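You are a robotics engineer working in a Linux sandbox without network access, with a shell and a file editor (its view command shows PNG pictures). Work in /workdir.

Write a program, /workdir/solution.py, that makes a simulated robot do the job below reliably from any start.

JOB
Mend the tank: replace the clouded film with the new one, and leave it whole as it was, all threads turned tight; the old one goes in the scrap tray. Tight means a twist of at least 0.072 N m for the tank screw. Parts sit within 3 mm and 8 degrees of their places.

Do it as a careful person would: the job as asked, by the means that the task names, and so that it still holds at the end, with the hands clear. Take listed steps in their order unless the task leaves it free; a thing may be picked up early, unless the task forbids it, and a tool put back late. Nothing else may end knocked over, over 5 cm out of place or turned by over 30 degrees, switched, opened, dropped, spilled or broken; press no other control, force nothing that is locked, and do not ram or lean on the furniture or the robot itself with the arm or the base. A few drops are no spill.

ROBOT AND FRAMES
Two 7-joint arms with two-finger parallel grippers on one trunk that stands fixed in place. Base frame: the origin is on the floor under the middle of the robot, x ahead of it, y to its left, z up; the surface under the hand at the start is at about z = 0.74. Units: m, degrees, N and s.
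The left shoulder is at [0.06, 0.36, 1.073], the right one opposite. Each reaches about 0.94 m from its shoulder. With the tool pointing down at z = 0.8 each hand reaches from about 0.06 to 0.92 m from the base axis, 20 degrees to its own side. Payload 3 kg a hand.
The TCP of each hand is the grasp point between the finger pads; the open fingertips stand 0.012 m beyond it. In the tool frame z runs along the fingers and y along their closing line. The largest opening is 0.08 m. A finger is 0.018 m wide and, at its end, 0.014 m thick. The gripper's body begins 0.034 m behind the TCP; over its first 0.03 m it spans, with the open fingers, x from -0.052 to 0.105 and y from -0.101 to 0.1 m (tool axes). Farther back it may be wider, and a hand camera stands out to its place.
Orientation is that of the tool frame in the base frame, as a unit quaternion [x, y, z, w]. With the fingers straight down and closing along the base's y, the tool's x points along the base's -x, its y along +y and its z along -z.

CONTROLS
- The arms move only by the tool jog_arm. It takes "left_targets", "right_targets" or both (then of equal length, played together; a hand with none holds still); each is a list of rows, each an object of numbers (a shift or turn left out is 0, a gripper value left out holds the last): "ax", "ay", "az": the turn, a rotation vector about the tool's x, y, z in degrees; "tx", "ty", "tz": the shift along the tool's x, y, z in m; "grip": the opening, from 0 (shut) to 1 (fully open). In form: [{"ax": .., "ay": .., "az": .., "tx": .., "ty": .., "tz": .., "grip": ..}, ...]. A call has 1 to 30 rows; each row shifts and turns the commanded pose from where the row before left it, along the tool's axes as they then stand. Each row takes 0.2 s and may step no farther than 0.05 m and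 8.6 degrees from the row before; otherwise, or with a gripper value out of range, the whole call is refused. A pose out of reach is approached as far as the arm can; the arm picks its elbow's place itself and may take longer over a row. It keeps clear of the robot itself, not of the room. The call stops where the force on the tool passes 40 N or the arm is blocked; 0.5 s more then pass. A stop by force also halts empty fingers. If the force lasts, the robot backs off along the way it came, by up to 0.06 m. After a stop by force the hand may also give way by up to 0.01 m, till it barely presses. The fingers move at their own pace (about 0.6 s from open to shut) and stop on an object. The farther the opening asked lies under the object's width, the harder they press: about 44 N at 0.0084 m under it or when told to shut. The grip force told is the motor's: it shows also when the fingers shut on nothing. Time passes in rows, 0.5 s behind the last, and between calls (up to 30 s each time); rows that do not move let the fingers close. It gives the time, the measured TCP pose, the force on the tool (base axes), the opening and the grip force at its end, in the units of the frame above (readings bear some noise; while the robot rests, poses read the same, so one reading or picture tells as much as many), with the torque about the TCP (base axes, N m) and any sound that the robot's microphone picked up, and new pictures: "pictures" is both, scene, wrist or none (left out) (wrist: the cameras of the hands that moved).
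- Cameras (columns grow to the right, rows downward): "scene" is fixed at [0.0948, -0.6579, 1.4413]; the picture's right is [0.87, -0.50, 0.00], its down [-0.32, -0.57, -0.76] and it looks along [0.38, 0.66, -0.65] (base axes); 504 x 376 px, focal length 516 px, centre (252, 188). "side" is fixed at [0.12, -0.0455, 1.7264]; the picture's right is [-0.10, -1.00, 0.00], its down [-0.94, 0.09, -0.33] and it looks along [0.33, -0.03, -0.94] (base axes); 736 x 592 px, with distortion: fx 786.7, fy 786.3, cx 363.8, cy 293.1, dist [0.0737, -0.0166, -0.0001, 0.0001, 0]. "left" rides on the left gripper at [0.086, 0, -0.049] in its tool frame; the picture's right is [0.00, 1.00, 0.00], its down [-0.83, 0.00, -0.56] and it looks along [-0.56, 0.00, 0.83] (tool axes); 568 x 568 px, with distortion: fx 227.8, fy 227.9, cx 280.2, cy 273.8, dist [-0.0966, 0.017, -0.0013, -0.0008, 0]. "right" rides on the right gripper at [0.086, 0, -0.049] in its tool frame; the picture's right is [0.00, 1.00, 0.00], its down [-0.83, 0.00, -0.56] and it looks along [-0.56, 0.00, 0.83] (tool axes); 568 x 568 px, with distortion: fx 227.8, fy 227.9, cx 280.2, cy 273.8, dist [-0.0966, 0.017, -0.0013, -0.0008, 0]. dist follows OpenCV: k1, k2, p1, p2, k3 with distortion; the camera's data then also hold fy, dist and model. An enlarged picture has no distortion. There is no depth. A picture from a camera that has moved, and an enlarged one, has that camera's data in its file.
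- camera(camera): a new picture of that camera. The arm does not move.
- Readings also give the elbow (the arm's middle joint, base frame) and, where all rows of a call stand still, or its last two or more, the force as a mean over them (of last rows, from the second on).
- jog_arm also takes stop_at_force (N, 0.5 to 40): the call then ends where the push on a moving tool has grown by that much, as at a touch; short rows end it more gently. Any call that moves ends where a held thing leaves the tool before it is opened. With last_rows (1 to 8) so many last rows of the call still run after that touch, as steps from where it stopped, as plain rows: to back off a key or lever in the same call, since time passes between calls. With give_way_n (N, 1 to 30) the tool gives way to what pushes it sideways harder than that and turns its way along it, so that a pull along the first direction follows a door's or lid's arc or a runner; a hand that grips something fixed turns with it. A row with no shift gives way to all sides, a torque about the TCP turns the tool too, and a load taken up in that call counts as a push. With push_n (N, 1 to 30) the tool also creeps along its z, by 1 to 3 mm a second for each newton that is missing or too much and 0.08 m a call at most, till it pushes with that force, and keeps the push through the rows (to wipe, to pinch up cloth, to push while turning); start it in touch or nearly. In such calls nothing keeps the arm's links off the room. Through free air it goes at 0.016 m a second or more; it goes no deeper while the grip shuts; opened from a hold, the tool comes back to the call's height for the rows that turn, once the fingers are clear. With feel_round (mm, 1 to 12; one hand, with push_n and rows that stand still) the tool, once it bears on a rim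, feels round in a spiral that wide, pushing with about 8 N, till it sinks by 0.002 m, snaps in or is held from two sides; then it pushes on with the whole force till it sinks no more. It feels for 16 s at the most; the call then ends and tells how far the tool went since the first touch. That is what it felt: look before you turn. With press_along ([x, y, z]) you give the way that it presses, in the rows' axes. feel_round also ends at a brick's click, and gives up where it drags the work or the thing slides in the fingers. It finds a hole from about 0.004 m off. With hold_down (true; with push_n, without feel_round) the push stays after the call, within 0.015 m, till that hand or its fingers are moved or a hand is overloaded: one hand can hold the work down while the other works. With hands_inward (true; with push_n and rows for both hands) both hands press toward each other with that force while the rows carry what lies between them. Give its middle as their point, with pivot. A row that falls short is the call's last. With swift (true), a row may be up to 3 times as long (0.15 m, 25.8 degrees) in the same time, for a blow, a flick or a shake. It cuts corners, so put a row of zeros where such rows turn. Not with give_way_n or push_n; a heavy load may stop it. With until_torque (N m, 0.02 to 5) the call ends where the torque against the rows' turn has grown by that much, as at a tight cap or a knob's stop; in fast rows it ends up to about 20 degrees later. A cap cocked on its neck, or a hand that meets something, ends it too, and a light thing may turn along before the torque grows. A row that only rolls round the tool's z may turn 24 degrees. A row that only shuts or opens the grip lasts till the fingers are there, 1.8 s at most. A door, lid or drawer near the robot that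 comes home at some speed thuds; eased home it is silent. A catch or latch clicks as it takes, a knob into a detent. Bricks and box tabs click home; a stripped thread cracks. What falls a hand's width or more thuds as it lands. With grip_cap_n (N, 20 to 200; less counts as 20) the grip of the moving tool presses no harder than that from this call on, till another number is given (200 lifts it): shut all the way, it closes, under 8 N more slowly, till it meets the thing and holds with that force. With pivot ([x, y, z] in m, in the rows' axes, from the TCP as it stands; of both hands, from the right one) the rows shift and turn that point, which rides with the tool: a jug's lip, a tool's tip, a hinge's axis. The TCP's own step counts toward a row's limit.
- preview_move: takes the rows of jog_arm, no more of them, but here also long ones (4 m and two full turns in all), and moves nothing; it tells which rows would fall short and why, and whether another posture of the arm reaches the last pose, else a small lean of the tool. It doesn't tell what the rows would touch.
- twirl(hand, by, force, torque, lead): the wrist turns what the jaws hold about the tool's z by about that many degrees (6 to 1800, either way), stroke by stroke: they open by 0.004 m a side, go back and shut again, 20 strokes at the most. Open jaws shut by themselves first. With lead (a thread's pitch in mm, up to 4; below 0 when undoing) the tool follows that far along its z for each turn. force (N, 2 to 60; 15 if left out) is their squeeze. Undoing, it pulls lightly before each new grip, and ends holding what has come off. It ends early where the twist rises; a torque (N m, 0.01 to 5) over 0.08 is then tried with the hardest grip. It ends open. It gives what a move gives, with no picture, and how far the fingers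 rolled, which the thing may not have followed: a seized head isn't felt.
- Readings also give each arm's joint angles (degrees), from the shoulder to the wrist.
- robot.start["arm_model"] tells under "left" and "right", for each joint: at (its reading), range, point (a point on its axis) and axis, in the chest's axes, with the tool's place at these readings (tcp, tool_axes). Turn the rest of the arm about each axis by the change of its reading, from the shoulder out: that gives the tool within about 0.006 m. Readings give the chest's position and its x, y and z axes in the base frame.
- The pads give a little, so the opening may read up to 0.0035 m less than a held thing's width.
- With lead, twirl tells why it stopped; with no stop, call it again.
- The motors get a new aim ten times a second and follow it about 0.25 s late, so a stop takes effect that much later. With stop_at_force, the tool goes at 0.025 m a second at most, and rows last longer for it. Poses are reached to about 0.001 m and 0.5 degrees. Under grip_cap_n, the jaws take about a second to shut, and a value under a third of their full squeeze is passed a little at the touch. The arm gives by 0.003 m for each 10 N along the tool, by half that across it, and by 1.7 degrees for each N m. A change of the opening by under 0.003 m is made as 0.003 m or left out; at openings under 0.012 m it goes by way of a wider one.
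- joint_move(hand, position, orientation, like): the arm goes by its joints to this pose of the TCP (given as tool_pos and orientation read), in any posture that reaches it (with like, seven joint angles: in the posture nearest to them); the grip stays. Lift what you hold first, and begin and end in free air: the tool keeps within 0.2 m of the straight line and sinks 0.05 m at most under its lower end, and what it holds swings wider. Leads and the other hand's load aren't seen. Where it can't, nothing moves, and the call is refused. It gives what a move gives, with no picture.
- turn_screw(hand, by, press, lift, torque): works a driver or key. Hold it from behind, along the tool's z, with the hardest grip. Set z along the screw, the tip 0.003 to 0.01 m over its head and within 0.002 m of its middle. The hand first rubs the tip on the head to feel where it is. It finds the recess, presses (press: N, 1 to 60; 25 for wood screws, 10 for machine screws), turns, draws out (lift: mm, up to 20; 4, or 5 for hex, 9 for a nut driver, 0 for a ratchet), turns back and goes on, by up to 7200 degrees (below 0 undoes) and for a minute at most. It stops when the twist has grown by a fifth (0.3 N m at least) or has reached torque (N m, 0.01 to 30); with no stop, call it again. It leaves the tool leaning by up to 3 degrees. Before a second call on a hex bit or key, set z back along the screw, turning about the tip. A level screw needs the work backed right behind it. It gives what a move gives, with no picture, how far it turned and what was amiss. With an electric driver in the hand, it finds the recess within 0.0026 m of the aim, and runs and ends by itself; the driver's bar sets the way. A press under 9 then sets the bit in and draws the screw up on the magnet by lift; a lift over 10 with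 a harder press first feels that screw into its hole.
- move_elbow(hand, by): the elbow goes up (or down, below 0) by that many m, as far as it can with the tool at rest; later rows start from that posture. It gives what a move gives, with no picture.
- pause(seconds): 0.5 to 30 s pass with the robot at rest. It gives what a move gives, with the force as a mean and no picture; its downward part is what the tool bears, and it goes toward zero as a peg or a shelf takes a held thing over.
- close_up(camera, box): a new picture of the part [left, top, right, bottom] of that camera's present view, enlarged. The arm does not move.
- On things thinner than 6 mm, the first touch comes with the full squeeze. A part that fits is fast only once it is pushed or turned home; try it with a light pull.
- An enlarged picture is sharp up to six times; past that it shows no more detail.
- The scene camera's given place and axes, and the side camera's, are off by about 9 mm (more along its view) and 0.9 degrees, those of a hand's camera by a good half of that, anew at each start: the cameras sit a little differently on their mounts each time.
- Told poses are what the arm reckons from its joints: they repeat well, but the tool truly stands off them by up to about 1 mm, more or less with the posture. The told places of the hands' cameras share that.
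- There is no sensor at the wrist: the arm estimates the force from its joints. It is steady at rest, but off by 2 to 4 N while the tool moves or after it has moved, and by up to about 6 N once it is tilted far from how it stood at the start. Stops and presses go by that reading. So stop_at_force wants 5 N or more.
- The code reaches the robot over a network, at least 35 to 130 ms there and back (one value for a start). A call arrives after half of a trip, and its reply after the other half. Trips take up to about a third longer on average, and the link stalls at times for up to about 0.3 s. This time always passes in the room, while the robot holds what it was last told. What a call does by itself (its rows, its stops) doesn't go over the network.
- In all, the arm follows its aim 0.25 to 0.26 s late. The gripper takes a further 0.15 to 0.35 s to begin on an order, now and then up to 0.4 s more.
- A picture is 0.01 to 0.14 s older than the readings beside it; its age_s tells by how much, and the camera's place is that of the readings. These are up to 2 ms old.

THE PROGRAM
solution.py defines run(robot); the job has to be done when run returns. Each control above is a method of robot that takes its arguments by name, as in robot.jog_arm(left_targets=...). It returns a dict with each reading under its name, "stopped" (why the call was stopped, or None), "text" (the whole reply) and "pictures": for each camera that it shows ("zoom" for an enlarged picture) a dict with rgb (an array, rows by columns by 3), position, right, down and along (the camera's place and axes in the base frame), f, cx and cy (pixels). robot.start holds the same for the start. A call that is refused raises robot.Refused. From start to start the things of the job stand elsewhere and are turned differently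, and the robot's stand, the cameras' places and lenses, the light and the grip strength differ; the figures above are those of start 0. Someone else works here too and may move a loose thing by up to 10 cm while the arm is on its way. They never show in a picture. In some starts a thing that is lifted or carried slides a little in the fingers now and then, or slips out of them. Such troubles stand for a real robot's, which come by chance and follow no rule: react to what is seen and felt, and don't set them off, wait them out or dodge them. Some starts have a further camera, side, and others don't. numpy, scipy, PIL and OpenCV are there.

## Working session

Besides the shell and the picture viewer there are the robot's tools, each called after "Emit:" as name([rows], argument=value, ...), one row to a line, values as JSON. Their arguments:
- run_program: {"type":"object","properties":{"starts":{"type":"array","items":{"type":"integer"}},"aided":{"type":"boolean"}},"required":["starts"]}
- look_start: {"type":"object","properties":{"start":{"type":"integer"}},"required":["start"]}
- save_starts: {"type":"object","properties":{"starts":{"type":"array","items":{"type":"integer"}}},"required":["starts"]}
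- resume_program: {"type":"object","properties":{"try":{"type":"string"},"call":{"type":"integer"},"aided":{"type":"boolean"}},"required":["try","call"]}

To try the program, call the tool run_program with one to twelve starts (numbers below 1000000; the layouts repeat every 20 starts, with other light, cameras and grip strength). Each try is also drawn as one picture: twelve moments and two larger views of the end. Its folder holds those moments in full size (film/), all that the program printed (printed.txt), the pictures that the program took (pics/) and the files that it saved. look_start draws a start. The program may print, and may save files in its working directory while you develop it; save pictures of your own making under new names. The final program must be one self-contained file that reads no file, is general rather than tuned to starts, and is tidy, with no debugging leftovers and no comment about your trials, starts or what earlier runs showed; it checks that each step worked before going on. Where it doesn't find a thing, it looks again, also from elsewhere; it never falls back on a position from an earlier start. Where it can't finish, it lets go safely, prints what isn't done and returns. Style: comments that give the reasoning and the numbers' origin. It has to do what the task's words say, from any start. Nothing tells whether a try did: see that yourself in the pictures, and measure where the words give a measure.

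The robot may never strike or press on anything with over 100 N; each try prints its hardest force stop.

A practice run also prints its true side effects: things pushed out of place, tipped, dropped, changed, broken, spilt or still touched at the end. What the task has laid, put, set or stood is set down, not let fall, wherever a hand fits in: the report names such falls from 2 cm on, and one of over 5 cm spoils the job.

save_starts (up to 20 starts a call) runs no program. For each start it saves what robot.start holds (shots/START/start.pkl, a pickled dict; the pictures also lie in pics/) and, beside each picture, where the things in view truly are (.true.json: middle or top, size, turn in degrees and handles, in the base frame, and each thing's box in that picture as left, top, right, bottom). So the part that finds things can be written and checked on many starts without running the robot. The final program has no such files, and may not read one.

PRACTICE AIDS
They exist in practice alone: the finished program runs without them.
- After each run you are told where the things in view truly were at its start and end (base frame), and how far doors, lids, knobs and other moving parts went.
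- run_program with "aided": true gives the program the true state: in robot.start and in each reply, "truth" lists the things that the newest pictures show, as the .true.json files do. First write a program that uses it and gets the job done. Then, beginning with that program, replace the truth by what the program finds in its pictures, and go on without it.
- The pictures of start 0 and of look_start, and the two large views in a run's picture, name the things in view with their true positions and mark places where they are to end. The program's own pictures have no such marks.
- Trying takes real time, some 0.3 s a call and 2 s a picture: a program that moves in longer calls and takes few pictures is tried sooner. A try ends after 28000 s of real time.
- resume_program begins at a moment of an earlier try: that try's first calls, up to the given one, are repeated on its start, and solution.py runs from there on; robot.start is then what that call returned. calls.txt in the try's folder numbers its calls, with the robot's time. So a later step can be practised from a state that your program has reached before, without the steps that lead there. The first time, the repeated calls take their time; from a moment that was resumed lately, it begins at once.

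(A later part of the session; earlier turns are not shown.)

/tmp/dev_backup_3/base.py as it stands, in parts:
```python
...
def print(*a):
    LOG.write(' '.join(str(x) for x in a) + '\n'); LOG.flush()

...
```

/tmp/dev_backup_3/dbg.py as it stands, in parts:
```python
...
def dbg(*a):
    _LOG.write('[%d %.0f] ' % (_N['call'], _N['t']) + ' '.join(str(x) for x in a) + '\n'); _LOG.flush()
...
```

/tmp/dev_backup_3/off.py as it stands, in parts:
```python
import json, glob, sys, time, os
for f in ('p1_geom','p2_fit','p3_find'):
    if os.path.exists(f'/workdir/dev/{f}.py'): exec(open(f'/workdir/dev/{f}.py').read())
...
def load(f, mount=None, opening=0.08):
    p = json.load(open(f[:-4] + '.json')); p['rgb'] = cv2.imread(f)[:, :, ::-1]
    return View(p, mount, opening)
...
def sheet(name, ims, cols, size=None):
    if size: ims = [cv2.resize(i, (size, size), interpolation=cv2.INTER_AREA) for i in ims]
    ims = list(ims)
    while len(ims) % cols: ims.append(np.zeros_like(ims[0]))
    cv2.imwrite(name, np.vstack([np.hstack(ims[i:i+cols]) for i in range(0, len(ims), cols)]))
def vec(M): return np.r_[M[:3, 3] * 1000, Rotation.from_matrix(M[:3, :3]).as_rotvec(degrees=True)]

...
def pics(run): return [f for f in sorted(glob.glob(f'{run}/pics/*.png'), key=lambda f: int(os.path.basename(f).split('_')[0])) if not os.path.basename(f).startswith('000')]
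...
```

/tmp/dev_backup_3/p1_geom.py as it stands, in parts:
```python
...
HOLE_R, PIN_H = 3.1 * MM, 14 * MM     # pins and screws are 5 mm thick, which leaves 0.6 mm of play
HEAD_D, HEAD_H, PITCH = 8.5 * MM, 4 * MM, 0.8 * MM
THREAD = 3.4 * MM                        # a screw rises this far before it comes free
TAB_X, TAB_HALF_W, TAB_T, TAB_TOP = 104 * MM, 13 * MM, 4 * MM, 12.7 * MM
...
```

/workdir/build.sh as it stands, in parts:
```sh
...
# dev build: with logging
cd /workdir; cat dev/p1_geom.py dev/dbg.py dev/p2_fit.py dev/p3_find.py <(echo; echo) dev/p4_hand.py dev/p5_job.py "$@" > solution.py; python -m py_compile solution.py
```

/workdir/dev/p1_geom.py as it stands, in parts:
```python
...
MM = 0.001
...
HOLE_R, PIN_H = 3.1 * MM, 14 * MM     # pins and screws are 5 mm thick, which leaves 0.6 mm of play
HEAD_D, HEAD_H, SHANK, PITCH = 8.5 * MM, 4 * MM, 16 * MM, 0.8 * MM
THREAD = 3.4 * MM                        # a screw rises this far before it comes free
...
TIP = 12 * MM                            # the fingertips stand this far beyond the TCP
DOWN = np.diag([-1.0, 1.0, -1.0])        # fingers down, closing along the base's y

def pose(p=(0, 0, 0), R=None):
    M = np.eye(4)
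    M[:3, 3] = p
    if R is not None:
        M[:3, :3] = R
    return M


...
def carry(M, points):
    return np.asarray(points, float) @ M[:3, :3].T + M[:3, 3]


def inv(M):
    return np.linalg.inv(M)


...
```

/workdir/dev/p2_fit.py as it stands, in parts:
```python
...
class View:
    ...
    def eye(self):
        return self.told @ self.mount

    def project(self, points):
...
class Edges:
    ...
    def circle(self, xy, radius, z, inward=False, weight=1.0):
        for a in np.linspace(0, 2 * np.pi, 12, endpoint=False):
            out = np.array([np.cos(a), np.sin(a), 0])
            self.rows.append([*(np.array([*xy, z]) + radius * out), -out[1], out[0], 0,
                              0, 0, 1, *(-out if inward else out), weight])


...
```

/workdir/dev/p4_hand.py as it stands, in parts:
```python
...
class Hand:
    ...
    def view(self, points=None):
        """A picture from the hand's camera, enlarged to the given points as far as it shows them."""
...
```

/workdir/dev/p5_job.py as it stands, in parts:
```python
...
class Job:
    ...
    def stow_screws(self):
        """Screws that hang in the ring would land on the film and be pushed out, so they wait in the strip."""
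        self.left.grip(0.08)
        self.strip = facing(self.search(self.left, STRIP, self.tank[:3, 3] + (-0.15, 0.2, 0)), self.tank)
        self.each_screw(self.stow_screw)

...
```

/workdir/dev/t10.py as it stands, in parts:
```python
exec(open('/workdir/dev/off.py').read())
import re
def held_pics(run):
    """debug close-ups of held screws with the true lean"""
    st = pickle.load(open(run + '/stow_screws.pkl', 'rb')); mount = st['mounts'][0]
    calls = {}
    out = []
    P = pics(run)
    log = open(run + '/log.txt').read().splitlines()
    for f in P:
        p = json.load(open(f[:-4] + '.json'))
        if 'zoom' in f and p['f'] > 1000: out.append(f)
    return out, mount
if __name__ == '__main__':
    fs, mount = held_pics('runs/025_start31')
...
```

View /workdir/v/a.png

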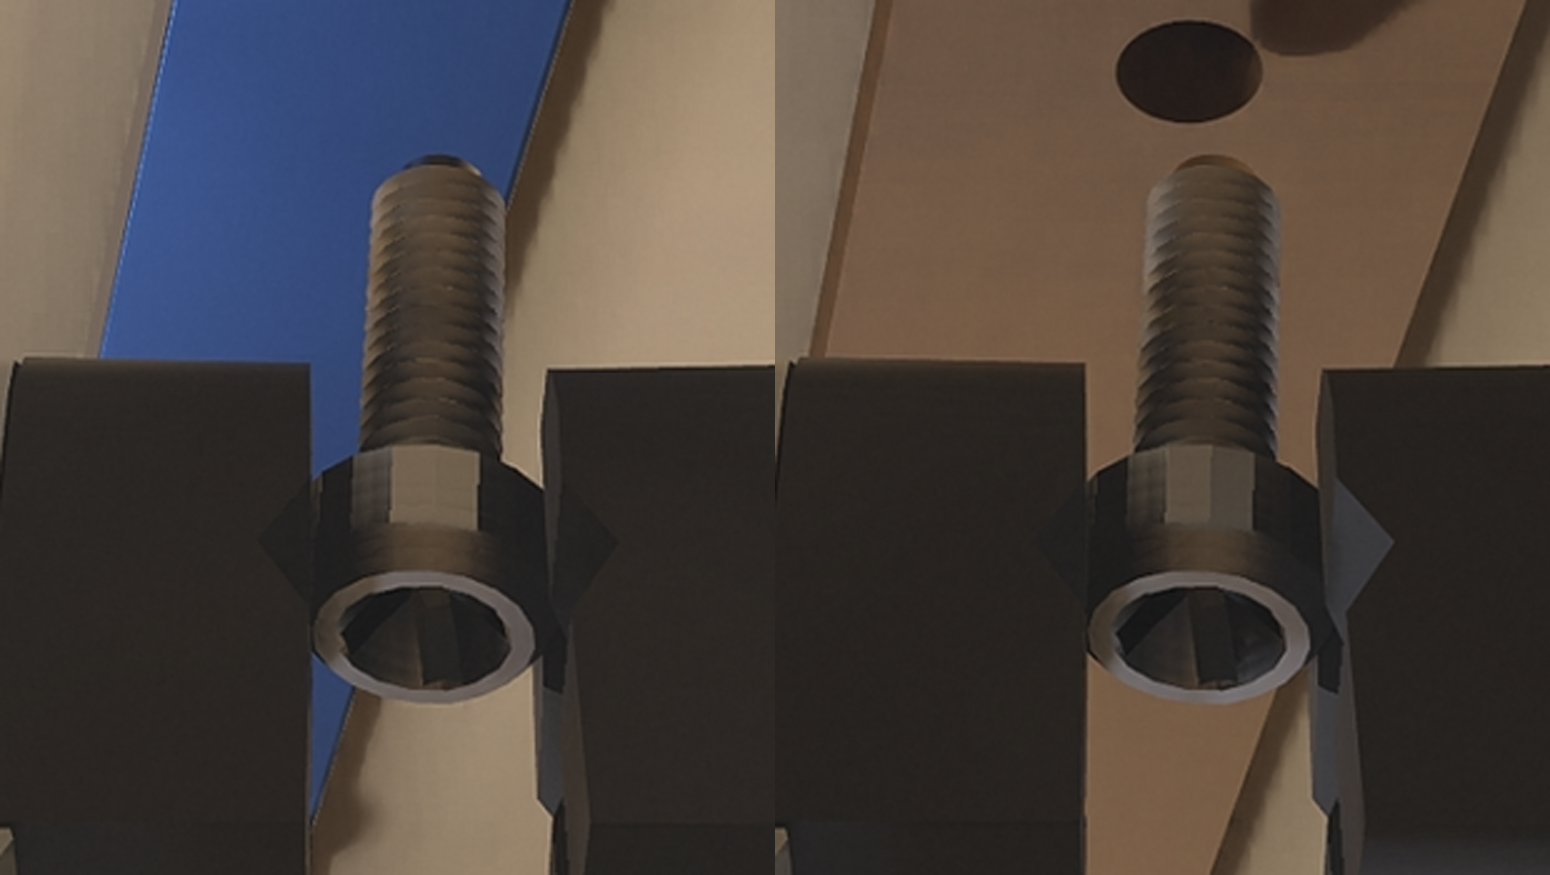

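```bash
cd /workdir; cat > dev/p3b_screw.py <<'E'


# ---------------------------------------------------------------------------
# Seeing a screw
# ---------------------------------------------------------------------------
def screw_outline():
    """Points of a screw's outline: depth along its axis from the head's middle, radius, angle
    from the side that faces the camera, whether on a rim, which end must face the camera
    (1 head, -1 tip, 0 any), and weight."""
    rows = []
    top, foot = -HEAD_H / 2, HEAD_H / 2
    for angle in np.radians(np.arange(-172.5, 180, 15)):
        front = abs(angle) < np.pi / 2
        rows.append((top, 3.75 * MM, angle, 1, 0 if front else 1, 1))
        rows.append((top, 2.85 * MM, angle, 1, 1, 1))                          # the recess
        if front or abs(angle) < 2.3:
            rows.append((foot, HEAD_D / 2, angle, 1, 0 if front else -1, 0.7))
        rows.append((foot + SHANK, 1.65 * MM, angle, 1, 0 if abs(angle) < 1 else -1, 0.7))
    for angle in (-np.pi / 2, np.pi / 2):
        rows += [(foot + d * MM, 2.5 * MM, angle, 0, 0, 1) for d in np.arange(3, 15.1, 0.75)]
        rows += [(foot + d * MM, 2.5 * MM, angle, 0, 0, -1) for d in np.arange(17, 20.1, 0.75)]    # it ends here
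        rows += [(d * MM, HEAD_D / 2, angle, 0, 0, 0.7) for d in (-1, 0, 1, 1.7)]
    return np.array(rows)


SCREW_OUTLINE = screw_outline()


def unit(v):
    return v / np.linalg.norm(v, axis=-1, keepdims=True)


def edge_tensor(view, blur):
    """The picture's squared colour gradients: xx, xy and yy."""
    root = np.sqrt(view.rgb + 4)
    grey = root.mean(-1, keepdims=True)
    image = cv2.GaussianBlur(grey + 2 * (root - grey), (0, 0), blur)
    gy, gx = np.multiply(np.gradient(image, axis=(0, 1)), blur, dtype=np.float32)
    return np.dstack([(gx * gx).sum(-1), (gx * gy).sum(-1), (gy * gy).sum(-1)])


def screw_scores(view, tensor, heads, axes):
    """How well screws with these heads' middles and axes (head to tip) match the picture's edges."""
    depth, radius, angle, rim, end, weight = SCREW_OUTLINE.T
    sight = unit(view.eye[:3, 3] - heads)
    side = unit(np.cross(axes, sight))
    front = np.cross(side, axes)
    frame = np.stack([axes, front, side], 1)
    points = heads[:, None] + np.column_stack([depth, radius * np.cos(angle), radius * np.sin(angle)]) @ frame
    along = np.column_stack([1 - rim, -rim * np.sin(angle), rim * np.cos(angle)]) @ frame
    u = view.project(points)
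    tx, ty = np.moveaxis(unit(view.project(points + 1e-4 * along) - u + 1e-9), -1, 0)
    xx, xy, yy = np.moveaxis(cv2.remap(tensor, u.astype(np.float32), None, cv2.INTER_LINEAR), -1, 0)
    across = np.maximum(xx * ty * ty - 2 * xy * tx * ty + yy * tx * tx, 0)
    edge = np.maximum(np.sqrt(across) - np.sqrt(np.maximum(xx + yy - across, 0)), 0)
    shown = end * (axes * sight).sum(1)[:, None] < np.where(end, -0.1, 1)
    return ((edge / (edge + 0.35) - 0.2) * shown) @ weight / 100
E
cat > dev/t11.py <<'E'
exec(open('/workdir/dev/off.py').read())
exec(open('/workdir/dev/p3b_screw.py').read())
import re
def held(run):
    st = pickle.load(open(run + '/stow_screws.pkl', 'rb')); mount = st['mounts'][0]
    out = []
    for f in pics(run):
        p = json.load(open(f[:-4] + '.json'))
        if 'zoom' in f and p['f'] > 1000:
            v = load(f, mount, 0.008)
            u = v.project(carry(v.tool, (0, 0, 0.015)))
            if np.abs(u - 284).max() < 60: out.append((f, v))
    return out
def place(v, P):
    heads = carry(v.tool, P[:, :3] * MM)
    axes = Rotation.from_euler('xy', P[:, [4, 3]], degrees=True).apply([0, 0, 1]) @ v.tool[:3, :3].T
    return heads, axes
def fit(v, zs=1.0):
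    rnd = np.random.default_rng(0)
    P = np.array([(x, 0, 7, t, 0) for x in np.arange(-7, 7, 0.5) for t in range(-100, 101, 5)], float)
    px = v.focal[0] / 100
    for k, s in enumerate((1, 0.7, 0.5, 0.35, 0.25, 0.18, 0.12, 0.08)):
        if k in (0, 2, 4): T = edge_tensor(v, px * (0.35, 0, 0.2, 0, 0.1)[k])
        sc = screw_scores(v, T, *place(v, P)) - 0.003 * ((P[:, 2] - 7) / zs) ** 2
        best = P[np.argsort(-sc)[:12]]
        n = rnd.normal(size=(12, 50, 5)) * (0.4, 0.4, 0, 4, 2) + rnd.normal(size=(12, 50, 1)) * (-1.2, 0, 0.8, 0, 0) * zs
        P = np.vstack([best, (best[:, None] + s * n).reshape(-1, 5)])
    return best[0], sc.max()
def drawscrew(v, head, axis):
    im = np.ascontiguousarray(v.rgb[:, :, ::-1].astype(np.uint8))
    depth, radius, angle, rim, end, weight = SCREW_OUTLINE.T
    sight = unit(v.eye[:3, 3] - head); side = unit(np.cross(axis, sight)); front = np.cross(side, axis)
    pts = head + np.column_stack([depth, radius * np.cos(angle), radius * np.sin(angle)]) @ np.stack([axis, front, side])
    shown = (end * (axis @ sight) < np.where(end, -0.1, 1)) & (weight > 0)
    for u in v.project(pts[shown]): cv2.circle(im, tuple(int(n) for n in np.round(u * 16)), 14, (0, 255, 255), -1, cv2.LINE_AA, 4)
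    return im
if __name__ == '__main__':
    ims = []
    for s in (20, 22, 23, 31):
        run = f'runs/025_start{s}'
        log = open(run + '/log.txt').read().splitlines()
        for f, v in held(run):
            t = time.time(); p, sc = fit(v); dt = time.time() - t; p2, sc2 = fit(v, 5)
            n = os.path.basename(f)[:3]
            print(s, n, p, '%.2f' % sc, ' free', p2, '%.2f' % sc2, 'tilt %.1f' % np.hypot(p[3], p[4]), '%.1fs' % dt)
            h, a = place(v, p[None]); ims.append(drawscrew(v, h[0], a[0])[100:450, 180:390])
    sheet('v/a.png', ims[::3] + ims[-20:-14], 7)
E
python dev/t11.py; for s in 20 22 23 31; do grep -E "truth \[\(tanksc,[^)]*\)\]$" runs/025_start$s/log.txt | sed -E 's/.*,([0-9]+)\)\]/\1/' | tr '\n' ' '; echo; done
```

```text
20 257 [-2.67  0.03  9.64 -0.91  3.5 ] 0.45  free [-3.12 -0.05  9.92 -0.84  3.36] 0.48 tilt 3.6 0.2s
20 260 [-1.02  0.04  8.68 -0.26  3.71] 0.45  free [-4.54 -0.02 10.79 -1.55  2.9 ] 0.47 tilt 3.7 0.2s
20 270 [-1.16 -0.89  7.97 42.51  0.83] 0.02  free [ 7.56 -0.6   6.14 30.5  -1.95] 0.02 tilt 42.5 0.2s
20 283 [-1.52 -0.07  9.32 -0.87  2.79] 0.49  free [-2.26 -0.07  9.81 -0.31  2.96] 0.51 tilt 2.9 0.2s
20 286 [0.02 0.01 8.43 0.89 2.89] 0.42  free [-3.98 -0.1  10.85 -1.09  1.93] 0.44 tilt 3.0 0.2s
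20 296 [-1.72  0.04  8.19 42.86  1.77] 0.02  free [-1.81  0.01  8.26 43.44  1.6 ] 0.03 tilt 42.9 0.2s
20 309 [-1.71 -0.02  9.14 -0.8   5.12] 0.46  free [-2.12 -0.05  9.38 -0.59  5.39] 0.47 tilt 5.2 0.2s
20 312 [0.64 0.09 7.75 1.1  5.57] 0.42  free [0.41 0.08 7.9  1.44 5.51] 0.42 tilt 5.7 0.2s
20 321 [-3.04 -0.93  6.42 29.15 -4.63] 0.04  free [ 7.16 -0.12  1.96 96.93 -0.76] 0.03 tilt 29.5 0.2s
20 334 [-1.92  0.02  9.34 -1.03  5.78] 0.47  free [-2.3  -0.01  9.56 -0.58  5.73] 0.49 tilt 5.9 0.2s
20 337 [-2.34 -0.02  9.59 -0.69  5.46] 0.42  free [-2.68 -0.05  9.82 -0.65  5.33] 0.44 tilt 5.5 0.2s
20 386 [-0.45  0.09  7.97  0.68  3.81] 0.43  free [-4.61 -0.01 10.48 -0.71  3.01] 0.44 tilt 3.9 0.2s
20 389 [-2.58 -0.02  9.22 -0.59  3.45] 0.50  free [-3.   -0.02  9.46 -0.15  3.54] 0.51 tilt 3.5 0.2s
20 474 [1.1  0.01 7.89 0.76 1.04] 0.41  free [-2.4  -0.16  9.97 -1.39  1.78] 0.42 tilt 1.3 0.2s
20 477 [ 0.05  0.    8.49 -0.15  0.79] 0.48  free [-1.7  -0.08  9.55 -1.3   0.75] 0.49 tilt 0.8 0.2s
20 507 [2.04 0.07 7.35 2.57 1.85] 0.41  free [-3.15 -0.09 10.47 -1.09  1.06] 0.43 tilt 3.2 0.2s
20 510 [-1.51 -0.09  9.45 -1.19  1.92] 0.48  free [-1.78 -0.09  9.63 -0.77  1.9 ] 0.50 tilt 2.3 0.2s
20 532 [-1.63 -0.06  9.74 -0.69 -2.37] 0.45  free [-2.09 -0.08 10.07 -0.76 -2.36] 0.47 tilt 2.5 0.2s
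20 535 [-1.32 -0.02  9.52 -0.96 -2.6 ] 0.50  free [-1.97 -0.07  9.96 -0.39 -2.62] 0.53 tilt 2.8 0.2s
22 265 [-2.43 -0.34  9.32 -1.07 -3.65] 0.52  free [-3.04 -0.36  9.77 -1.06 -3.7 ] 0.54 tilt 3.8 0.2s
22 268 [-2.61 -0.25 10.06 -1.43 -1.31] 0.47  free [-3.71 -0.32 10.87 -0.98 -1.52] 0.50 tilt 1.9 0.2s
22 278 [-0.17 -0.6   6.49 34.48 -5.38] 0.04  free [-8.49 -0.59 15.1  30.45 -2.53] 0.05 tilt 34.9 0.2s
22 291 [-1.15 -0.23  9.72 -1.39 -4.07] 0.45  free [-3.04 -0.32 11.11 -0.35 -4.2 ] 0.48 tilt 4.3 0.2s
22 295 [-2.16 -0.32 10.44 -0.81 -3.49] 0.44  free [-2.72 -0.34 10.86 -0.32 -3.52] 0.48 tilt 3.6 0.2s
22 304 [ 0.59 -0.41  6.27 29.43 -4.07] 0.03  free [-0.95 -0.67  7.39 35.55 -5.25] 0.04 tilt 29.7 0.2s
22 317 [-0.36 -0.23  9.81 -1.21 -2.46] 0.45  free [-1.37 -0.28 10.59 -0.82 -2.79] 0.47 tilt 2.7 0.2s
22 321 [-0.44 -0.29  9.85 -1.24 -2.36] 0.40  free [-2.38 -0.37 11.35 -0.31 -2.29] 0.43 tilt 2.7 0.2s
22 331 [-7.5   0.96  7.11 41.89 -3.53] 0.06  free [-16.42   0.26  12.51  38.9   -3.96] 0.09 tilt 42.0 0.2s
22 344 [-1.87 -0.26  8.38 -1.38 -3.69] 0.54  free [-2.66 -0.31  8.93 -1.2  -3.79] 0.55 tilt 3.9 0.2s
22 348 [-2.52 -0.26  8.87 -0.82 -3.31] 0.46  free [-3.18 -0.3   9.34 -0.81 -2.98] 0.47 tilt 3.4 0.2s
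22 357 [-1.33 -0.24  6.89 45.03 -4.01] 0.03  free [ 8.89  0.84  5.18 98.31  1.08] 0.03 tilt 45.2 0.2s
22 411 [-1.29 -0.21  9.7  -1.24  2.31] 0.46  free [-2.33 -0.31 10.49 -0.64  1.97] 0.49 tilt 2.6 0.2s
22 414 [-1.17 -0.18  9.62 -1.56  1.6 ] 0.50  free [-3.13 -0.29 11.04 -1.57  1.75] 0.52 tilt 2.2 0.2s
22 439 [-2.76 -0.27  9.16 -1.21 -1.85] 0.48  free [-3.54 -0.34  9.73 -0.58 -1.92] 0.50 tilt 2.2 0.2s
22 442 [-1.82 -0.26  8.5  -1.44 -2.55] 0.52  free [-2.27 -0.3   8.8  -1.45 -2.53] 0.52 tilt 2.9 0.2s
22 462 [-2.01 -0.37  9.13 -0.73 -3.13] 0.40  free [-2.79 -0.35  9.67 -0.61 -2.96] 0.42 tilt 3.2 0.2s
22 466 [-1.69 -0.27  8.92 -1.09 -3.36] 0.48  free [-2.48 -0.34  9.48 -0.6  -3.51] 0.49 tilt 3.5 0.2s
22 485 [-2.59 -0.24  9.91 -1.09 -2.54] 0.49  free [-3.04 -0.3  10.23 -0.69 -2.66] 0.51 tilt 2.8 0.2s
22 488 [-1.8  -0.16  9.32 -1.37 -2.46] 0.51  free [-2.41 -0.18  9.77 -0.76 -2.51] 0.53 tilt 2.8 0.2s
23 260 [-0.2  -0.03  8.86  1.02 -3.63] 0.47  free [-3.21  0.15 10.79 -0.54 -3.7 ] 0.50 tilt 3.8 0.2s
23 263 [ 0.22 -0.06  8.6   2.04 -3.81] 0.47  free [-3.9   0.18 11.2  -1.67 -2.86] 0.51 tilt 4.3 0.2s
23 276 [-0.81  0.13  7.31 44.14 -0.21] 0.02  free [-3.86  0.14 10.32 44.78 -0.91] 0.04 tilt 44.1 0.2s
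23 289 [-2.65  0.14 10.26 -0.45 -5.75] 0.45  free [-2.53  0.13 10.16 -0.6  -5.78] 0.48 tilt 5.8 0.2s
23 293 [-0.12  0.05  8.7   1.33 -5.8 ] 0.47  free [-3.22  0.17 10.66 -1.27 -5.02] 0.49 tilt 5.9 0.2s
23 307 [-0.45 -0.3   6.58 43.95  1.63] 0.02  free [-15.59  -1.17  12.2   41.58  -6.24] 0.05 tilt 44.0 0.2s
23 321 [-0.42  0.01  8.64  1.21 -4.66] 0.44  free [-2.5   0.14  9.93 -0.93 -4.71] 0.46 tilt 4.8 0.2s
23 324 [-0.91  0.04  8.92  0.51 -4.74] 0.45  free [-3.35  0.14 10.5  -1.49 -4.23] 0.47 tilt 4.8 0.2s
23 332 [-7.34 -1.7   8.09 30.67 -5.12] 0.03  free [-15.83  -0.27  13.27  26.12  -5.43] 0.06 tilt 31.1 0.2s
23 346 [-1.21  0.07  9.12 -1.05 -4.47] 0.48  free [-1.75  0.11  9.51 -0.99 -4.5 ] 0.49 tilt 4.6 0.2s
23 349 [-1.45  0.06  9.28 -1.15 -4.67] 0.43  free [-1.87  0.1   9.58 -0.98 -4.8 ] 0.44 tilt 4.8 0.2s
23 385 [ 6.69  0.42  6.96 49.02 -0.56] 0.04  free [10.7   0.43  4.55 39.14  0.02] 0.05 tilt 49.0 0.2s
23 423 [-1.45  0.09  9.9  -1.18 -2.6 ] 0.46  free [-2.6   0.18 10.68 -1.51 -2.34] 0.50 tilt 2.9 0.2s
23 426 [-0.49  0.08  9.66 -0.71 -1.46] 0.46  free [-1.76  0.19 10.51 -1.1  -1.35] 0.50 tilt 1.6 0.2s
23 458 [-0.97  0.09  9.5  -0.94 -2.42] 0.44  free [-1.54  0.11  9.91 -0.54 -2.45] 0.46 tilt 2.6 0.2s
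23 461 [-1.32  0.15  9.71 -1.1  -3.16] 0.47  free [-1.84  0.17 10.13 -0.49 -2.87] 0.49 tilt 3.3 0.2s
23 481 [-0.52  0.    8.66  0.48 -4.33] 0.45  free [-2.87  0.12 10.15 -1.16 -3.35] 0.47 tilt 4.4 0.2s
23 484 [-2.06  0.08  9.61 -0.6  -4.12] 0.49  free [-2.57  0.11  9.94 -0.63 -4.11] 0.50 tilt 4.2 0.2s
23 504 [-0.45  0.04 11.24 86.83 -2.83] 0.27  free [-1.97  0.07 12.27 85.2  -3.22] 0.34 tilt 86.9 0.2s
23 507 [ 2.63 -0.23  6.16 28.53 -5.49] 0.38  free [ 2.19 -0.23  6.44 28.6  -5.88] 0.37 tilt 29.1 0.2s
31 261 [-3.44  0.08 10.29 -0.93 -3.3 ] 0.46  free [-3.74  0.11 10.49 -0.78 -3.29] 0.49 tilt 3.4 0.2s
31 264 [-2.84  0.05  9.88 -1.3  -2.62] 0.44  free [-3.2   0.09 10.13 -1.1  -2.62] 0.46 tilt 2.9 0.2s
31 274 [  2.6    0.91   6.39 101.08   4.83] 0.04  free [ 8.15  0.22  3.98 86.1   3.07] 0.05 tilt 101.2 0.2s
31 287 [-2.71  0.   10.39 -0.96 -4.34] 0.43  free [-3.36  0.03 10.86 -0.42 -4.28] 0.47 tilt 4.4 0.2s
31 291 [ 0.11 -0.05  8.66  1.21 -2.5 ] 0.42  free [-3.24  0.04 10.76 -0.56 -2.57] 0.45 tilt 2.8 0.2s
31 299 [ 4.56 -0.45  5.66 86.3  -0.68] 0.03  free [12.65 -0.04  0.56 88.03  4.73] 0.03 tilt 86.3 0.2s
31 312 [ 0.3  -0.11  8.89  0.97 -4.39] 0.41  free [-3.34  0.05 11.21 -0.8  -4.24] 0.45 tilt 4.5 0.2s
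31 315 [-2.86  0.04 10.92 -1.31 -3.88] 0.41  free [-3.35  0.03 11.26 -0.97 -3.81] 0.45 tilt 4.1 0.2s
31 329 [-10.63  -1.44   9.    25.6   -2.96] 0.02  free [-13.37  -1.2   10.83  29.43  -2.64] 0.02 tilt 25.8 0.2s
31 343 [-2.57  0.01  8.67 -0.7  -3.89] 0.45  free [-2.9   0.01  8.87 -0.63 -3.96] 0.46 tilt 4.0 0.2s
31 347 [-2.62 -0.01  8.71 -1.04 -3.81] 0.46  free [-3.37  0.08  9.2  -0.88 -3.54] 0.47 tilt 4.0 0.2s
31 355 [-1.51  0.5   7.65 42.46  0.19] 0.03  free [-2.17  0.48  8.26 42.79  0.02] 0.03 tilt 42.5 0.2s
31 393 [-3.08  0.07  9.37 -1.13 -2.8 ] 0.45  free [-4.11  0.11 10.04 -0.46 -2.78] 0.47 tilt 3.0 0.2s
31 396 [-2.89  0.04  9.27 -0.59 -3.18] 0.47  free [-3.64  0.07  9.74 -1.02 -2.76] 0.49 tilt 3.2 0.2s
31 416 [-1.92 -0.04  9.2  -1.28 -4.63] 0.44  free [-2.3  -0.03  9.44 -0.95 -4.64] 0.46 tilt 4.8 0.2s
31 419 [-1.67 -0.01  9.01 -1.37 -4.89] 0.49  free [-2.97  0.01  9.92 -1.04 -4.27] 0.50 tilt 5.1 0.2s
31 445 [-1.25  0.05  9.02 -1.17 -4.42] 0.45  free [-1.42  0.05  9.13 -1.05 -4.5 ] 0.46 tilt 4.6 0.2s
31 448 [-1.83  0.05  9.39 -1.4  -4.02] 0.46  free [-2.81  0.08 10.04 -1.57 -4.34] 0.48 tilt 4.3 0.2s
31 474 [-1.48  0.01 10.1  -1.08 -4.31] 0.47  free [-2.1   0.05 10.51 -1.   -4.17] 0.50 tilt 4.4 0.2s
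31 477 [ 0.59 -0.01  8.83  0.51 -4.19] 0.46  free [-2.58  0.05 10.84 -1.07 -4.48] 0.50 tilt 4.2 0.2s
0 4 4 0 3 3 0 6 6 0 6 0 4 4 1 2 2 3 3 
3 2 0 4 0 3 3 0 4 4 0 2 2 3 3 0 4 4 0 3 3 
4 3 0 6 6 0 5 5 0 5 5 82 3 1 3 3 4 4 83 83 82 82 81 
3 3 1 3 0 4 4 0 4 0 3 3 5 5 0 5 5 4 4 
```

View /workdir/v/a.png

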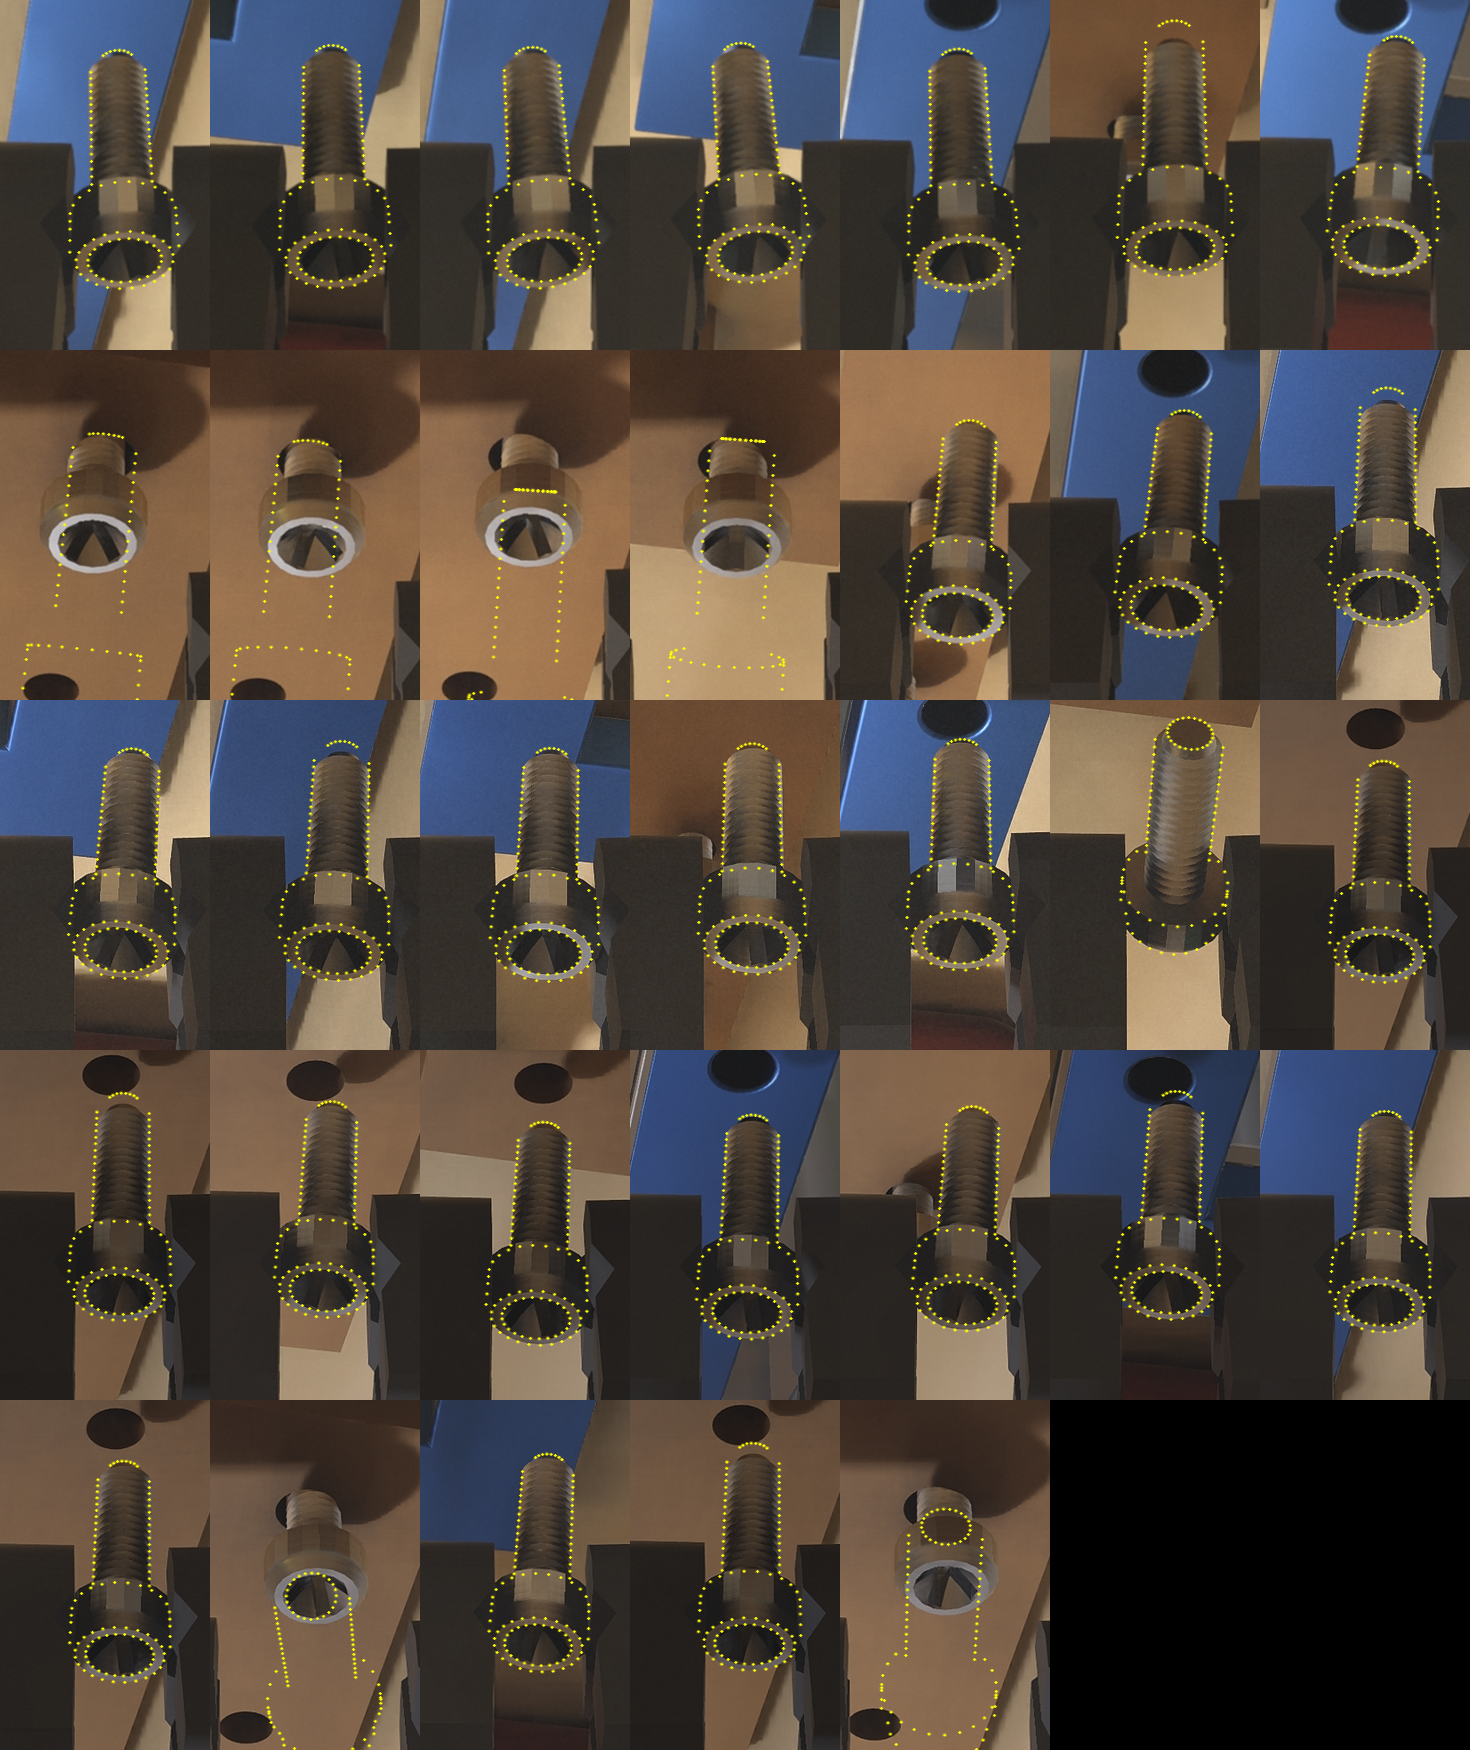

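```bash
cd /workdir; cat > dev/t12.py <<'E'
__name__ = 'x'
exec(open('/workdir/dev/t11.py').read())
from scipy.optimize import minimize
def outline(d):
    rt, rr, rh, rs, rb, top, foot, tip, sh = np.array(d) * MM
    rows = []
    for angle in np.radians(np.arange(-172.5, 180, 15)):
        front = abs(angle) < np.pi / 2
        rows.append((top, rt, angle, 1, 0 if front else 1, 1))
        rows.append((top, rr, angle, 1, 1, 1))
        if front or abs(angle) < 2.3: rows.append((foot, rh, angle, 1, 0 if front else -1, 0.7))
        rows.append((tip, rb, angle, 1, 0 if abs(angle) < 1 else -1, 0.7))
        if 0.6 < abs(angle) < 1.5: rows.append((sh, rs, angle, 1, 0, 1))
    for angle in (-np.pi / 2, np.pi / 2):
        rows += [(2*MM + d * MM, rs, angle, 0, 0, 1) for d in np.arange(3, 14.3, 0.75)]
        rows += [(2*MM + d * MM, rs, angle, 0, 0, -1) for d in np.arange(17, 20.1, 0.75)]
        rows += [(d * MM, rh, angle, 0, 0, 0.7) for d in (-1, 0, 1, 1.7)]
    return np.array(rows)
data = []
for s in (20, 22, 23, 31):
    for f, v in held(f'runs/025_start{s}')[::2]:
        p, sc = fit(v, 5)
        if sc > 0.4 and abs(p[3]) < 5:
            p = p + np.array([-1.2, 0, 0.8, 0, 0]) * p[0] / 1.2 * 1.0
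            p[3] = 0
            data.append([v, edge_tensor(v, v.focal[0] / 100 * 0.12), p])
print(len(data))
d = np.array([3.65, 2.77, 4.12, 2.42, 1.6, -2, 2, 17.4, 16.5])
rnd = np.random.default_rng(1)
for it in range(6):
    SCREW_OUTLINE = outline(d)
    for e in data:
        for s in (1, 0.5, 0.2):
            P = np.vstack([e[2], e[2] + s * rnd.normal(size=(150, 5)) * (0, 0.15, 0.3, 0, 1)])
            e[2] = P[screw_scores(e[0], e[1], *place(e[0], P)).argmax()]
    for k in range(9):
        if k == 5: continue
        sc = []
        G = np.arange(-0.5, 0.51, 0.05) * (2 if k > 6 else 0.5 if k < 5 else 1)
        for g in G:
            dd = d.copy(); dd[k] += g; SCREW_OUTLINE = outline(dd)
            sc.append(np.mean([screw_scores(e[0], e[1], *place(e[0], e[2][None]))[0] for e in data]))
        d[k] += G[np.argmax(sc)]
    print(d, max(sc), np.mean([e[2] for e in data], 0))
E
python dev/t12.py
```

```text
31
[ 3.62  2.82  4.37  2.42  1.35 -2.    2.25 17.4  16.  ] 0.5560446316951299 [-0.   -0.06  8.28  0.   -1.83]
[ 3.62  2.82  4.22  2.44  1.35 -2.    2.35 17.4  15.9 ] 0.5652817061614787 [-0.   -0.05  8.29  0.   -1.83]
[ 3.62  2.82  4.17  2.47  1.32 -2.    2.4  17.4  15.9 ] 0.5698501127220477 [-0.   -0.06  8.3   0.   -1.86]
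[ 3.62  2.82  4.12  2.47  1.32 -2.    2.45 17.4  15.9 ] 0.5722148548030215 [-0.   -0.06  8.3   0.   -1.91]
[ 3.62  2.82  4.09  2.49  1.32 -2.    2.45 17.4  15.9 ] 0.5727129886759432 [-0.   -0.06  8.3   0.   -1.92]
[ 3.62  2.82  4.09  2.49  1.32 -2.    2.45 17.4  15.9 ] 0.5742270750717909 [-0.   -0.05  8.3   0.   -1.97]
```

```bash
cd /workdir; cat > dev/p3b_screw.py <<'E'


# ---------------------------------------------------------------------------
# Seeing a screw.  Its frame has the origin in the middle of the head, and z toward the tip.
# ---------------------------------------------------------------------------
def screw_outline():
    """Points of a screw's outline: depth along its axis, radius, angle from the side that faces
    the camera, whether on a rim, which end has to face the camera (1 head, -1 tip), and weight."""
    rows = []
    for degrees in np.arange(-172.5, 180, 15):
        angle, away = np.radians(degrees), abs(degrees)
        rows.append((-2 * MM, 3.62 * MM, angle, 1, away > 90, 1))              # the head's top
        rows.append((-2 * MM, 2.82 * MM, angle, 1, 1, 1))                      # its recess
        rows.append((SCREW_TIP, 1.55 * MM, angle, 1, -(away > 60), 0.7))       # the stub at the tip
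        if away < 135:
            rows.append((2.35 * MM, 4.2 * MM, angle, 1, -(away > 90), 0.7))    # the head's foot
        if 35 < away < 90:
            rows.append((15.9 * MM, 2.47 * MM, angle, 1, 0, 1))                # the thread's end
    for angle in (-np.pi / 2, np.pi / 2):
        rows += [(d * MM, 4.2 * MM, angle, 0, 0, 0.7) for d in (-1, 0, 1, 1.7)]
        rows += [(d * MM, 2.47 * MM, angle, 0, 0, 1) for d in np.arange(5, 15.6, 0.75)]
        rows += [(d * MM, 2.47 * MM, angle, 0, 0, -1) for d in np.arange(18, 21.1, 0.75)]      # no edge goes on here
    return np.array(rows, float)


SCREW_OUTLINE = screw_outline()


def unit(v):
    return v / np.linalg.norm(v, axis=-1, keepdims=True)


def edge_tensor(rgb, blur):
    """A picture's squared colour gradients: xx, xy and yy."""
    root = np.sqrt(rgb + 4)
    grey = root.mean(-1, keepdims=True)
    image = cv2.GaussianBlur(grey + 2 * (root - grey), (0, 0), blur)
    gy, gx = np.multiply(np.gradient(image, axis=(0, 1)), blur, dtype=np.float32)
    return np.dstack([(gx * gx).sum(-1), (gx * gy).sum(-1), (gy * gy).sum(-1)])


def edge_along(tensor, tx, ty):
    """From -0.2 where no edge runs along the direction, to 0.8 where a strong one does."""
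    xx, xy, yy = np.moveaxis(tensor, -1, 0)
    across = np.maximum(xx * ty * ty - 2 * xy * tx * ty + yy * tx * tx, 0)
    edge = np.maximum(np.sqrt(across) - np.sqrt(np.maximum(xx + yy - across, 0)), 0)
    return edge / (edge + 0.35) - 0.2


def screw_scores(view, tensor, heads, axes):
    """How well screws at these places and with these axes match the picture's edges."""
    depth, radius, angle, rim, end, weight = SCREW_OUTLINE.T
    sight = unit(view.eye[:3, 3] - heads)
    side = unit(np.cross(axes, sight))
    frame = np.stack([axes, np.cross(side, axes), side], 1)
    points = heads[:, None] + np.column_stack([depth, radius * np.cos(angle), radius * np.sin(angle)]) @ frame
    along = np.column_stack([1 - rim, -rim * np.sin(angle), rim * np.cos(angle)]) @ frame
    u = view.project(points)
    tangent = np.moveaxis(unit(view.project(points + 0.1 * MM * along) - u + 1e-9), -1, 0)
    edge = edge_along(cv2.remap(tensor, u.astype(np.float32), None, cv2.INTER_LINEAR), *tangent)
    shown = (end == 0) | (end * (axes * sight).sum(1)[:, None] < -0.1)
    return (edge * shown) @ weight / 100


def fit_screw(view, heads, axes, slack):
    """The screw that best matches a close-up, from many guesses: its head, axis and score.

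    Every round tries random changes and drops the worse half of the guesses.  The distance
    from the camera shows only in the screw's size; `slack` (m) is how far off it may be."""
    random = np.random.default_rng(0)
    eye = view.eye[:3, 3]
    distance = np.linalg.norm(heads.mean(0) - eye)
    sight = unit(heads.mean(0) - eye)
    for stride, tries in ((1, 1), (1, 6), (1, 12), (0.8, 25), (0.6, 50), (0.45, 100), (0.3, 150), (0.2, 150), (0.1, 150)):
        tensor = edge_tensor(view.rgb, view.focal[0] / distance * (0.08 + 0.25 * stride) * MM)
        noise = stride * random.normal(size=(len(heads), tries, 7))
        noise[:, 0] = 0
        heads = (heads[:, None] + 0.35 * MM * noise[..., :3] + slack * noise[..., 6:] * sight).reshape(-1, 3)
        axes = unit(axes[:, None] + np.radians(3) * noise[..., 3:6]).reshape(-1, 3)
        scores = screw_scores(view, tensor, heads, axes)
        merit = (scores - 0.004 * ((np.linalg.norm(heads - eye, axis=1) - distance) / slack) ** 2).reshape(-1, tries)
        best = merit.argmax(1) + tries * np.arange(len(merit))
        best = best[np.argsort(-merit.max(1))[:max(len(merit) // 2, 4)]]
        heads, axes, score = heads[best], axes[best], scores[best[0]]
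    return heads[0], axes[0], score


def held_screw(view):
    """The pose in the hand of a screw held by its head, which can swing about the closing line; or None."""
    x, swing = (a.ravel() for a in np.meshgrid(np.arange(-6, 6.1, 0.75) * MM, np.radians(np.arange(-100, 101, 8))))
    heads = carry(view.tool, np.column_stack([x, 0 * x, 0 * x + HEAD_IN_HAND]))
    axes = np.column_stack([np.sin(swing), 0 * x, np.cos(swing)]) @ view.tool[:3, :3].T
    head, axis, score = fit_screw(view, heads, axes, 1.5 * MM)
    x, y, z = axis @ view.tool[:3, :3]
    held = pose(carry(inv(view.tool), head), Rotation.from_euler('xy', (-np.arcsin(y), np.arctan2(x, z))).as_matrix())
    dbg_screw(view, head, axis, score, held)  #DBG
    return held if score > 0.25 else None                  # true fits score 0.35 to 0.65
E
python - <<'E'
def sub(f, a, b, n=1):
    s = open(f).read(); assert s.count(a) == n, (f, a, s.count(a)); open(f, 'w').write(s.replace(a, b))
g = 'dev/p1_geom.py'
sub(g, "HEAD_D, HEAD_H, SHANK, PITCH = 8.5 * MM, 4 * MM, 16 * MM, 0.8 * MM", "HEAD_D, HEAD_H, PITCH = 8.5 * MM, 4 * MM, 0.8 * MM\nSCREW_TIP = 17.3 * MM                    # from the middle of a screw's head to its tip")
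sub(g, "DOWN = np.diag", "HEAD_IN_HAND = TIP - 4 * MM              # a carried screw's head lies wholly on the pads\nDOWN = np.diag")
sub('build.sh', "dev/p3_find.py", "dev/p3_find.py dev/p3b_screw.py")
sub('dev/off.py', "'p3_find')", "'p3_find','p3b_screw')")
open('dev/dbg.py','a').write('''

def screw_overlay(v, head, axis):
    im = np.ascontiguousarray(v.rgb[:, :, ::-1].astype(np.uint8))
    depth, radius, angle, rim, end, weight = SCREW_OUTLINE.T
    sight = unit(v.eye[:3, 3] - head); side = unit(np.cross(axis, sight)); front = np.cross(side, axis)
    pts = head + np.column_stack([depth, radius * np.cos(angle), radius * np.sin(angle)]) @ np.stack([axis, front, side])
    shown = ((end == 0) | (end * (axis @ sight) < -0.1)) & (weight > 0)
    for u in v.project(pts[shown]): cv2.circle(im, tuple(int(n) for n in np.round(u * 16)), 14, (0, 255, 255), -1, cv2.LINE_AA, 4)
    return im
def dbg_screw(view, head, axis, score, held=None):
    dbg('    SCREW score %.2f' % score, 'head', head * 1000, 'axis', axis, '' if held is None else 'held %s' % vec(held))
    cv2.imwrite('fit_%03d_screw.jpg' % _N['call'], screw_overlay(view, head, axis))

''')
E
cat > dev/t11.py <<'E'
exec(open('/workdir/dev/off.py').read())
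s = open('/workdir/dev/dbg.py').read(); exec(s[s.index('def screw_overlay'):s.index('def dbg_screw')])
last = {}
def dbg_screw(view, head, axis, score, held=None): last.update(im=screw_overlay(view, head, axis), score=score, held=held)
def held(run):
    st = pickle.load(open(run + '/stow_screws.pkl', 'rb')); mount = st['mounts'][0]
    out = []
    for f in pics(run):
        p = json.load(open(f[:-4] + '.json'))
        if 'zoom' in f and p['f'] > 1000:
            v = load(f, mount, 0.008)
            u = v.project(carry(v.tool, (0, 0, 0.015)))
            if np.abs(u - 284).max() < 60: out.append((f, v))
    return out
if __name__ == '__main__':
    ims = []; t = time.time(); n = 0
    for s in (20, 22, 23, 31):
        line = ''
        for f, v in held(f'runs/025_start{s}'):
            held_screw(v); n += 1
            line += ('%s %.2f %s\n' % (os.path.basename(f)[:3], last['score'], np.round(vec(last['held'])[:5], 1))) if last['score'] > 0.15 else '(%.2f) ' % last['score']
        print(s, line)
    print((time.time() - t) / n)
E
python dev/t11.py | paste - - 
```

```text
Traceback (most recent call last):
  File "/workdir/dev/t11.py", line 1, in <module>
    exec(open('/workdir/dev/off.py').read())
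    ~~~~^^^^^^^^^^^^^^^^^^^^^^^^^^^^^^^^^^^^
  File "<string>", line 3, in <module>
  File "<string>", line 26, in <module>
  File "<string>", line 14, in screw_outline
TypeError: The numpy boolean negative, the `-` operator, is not supported, use the `~` operator or the logical_not function instead.
```

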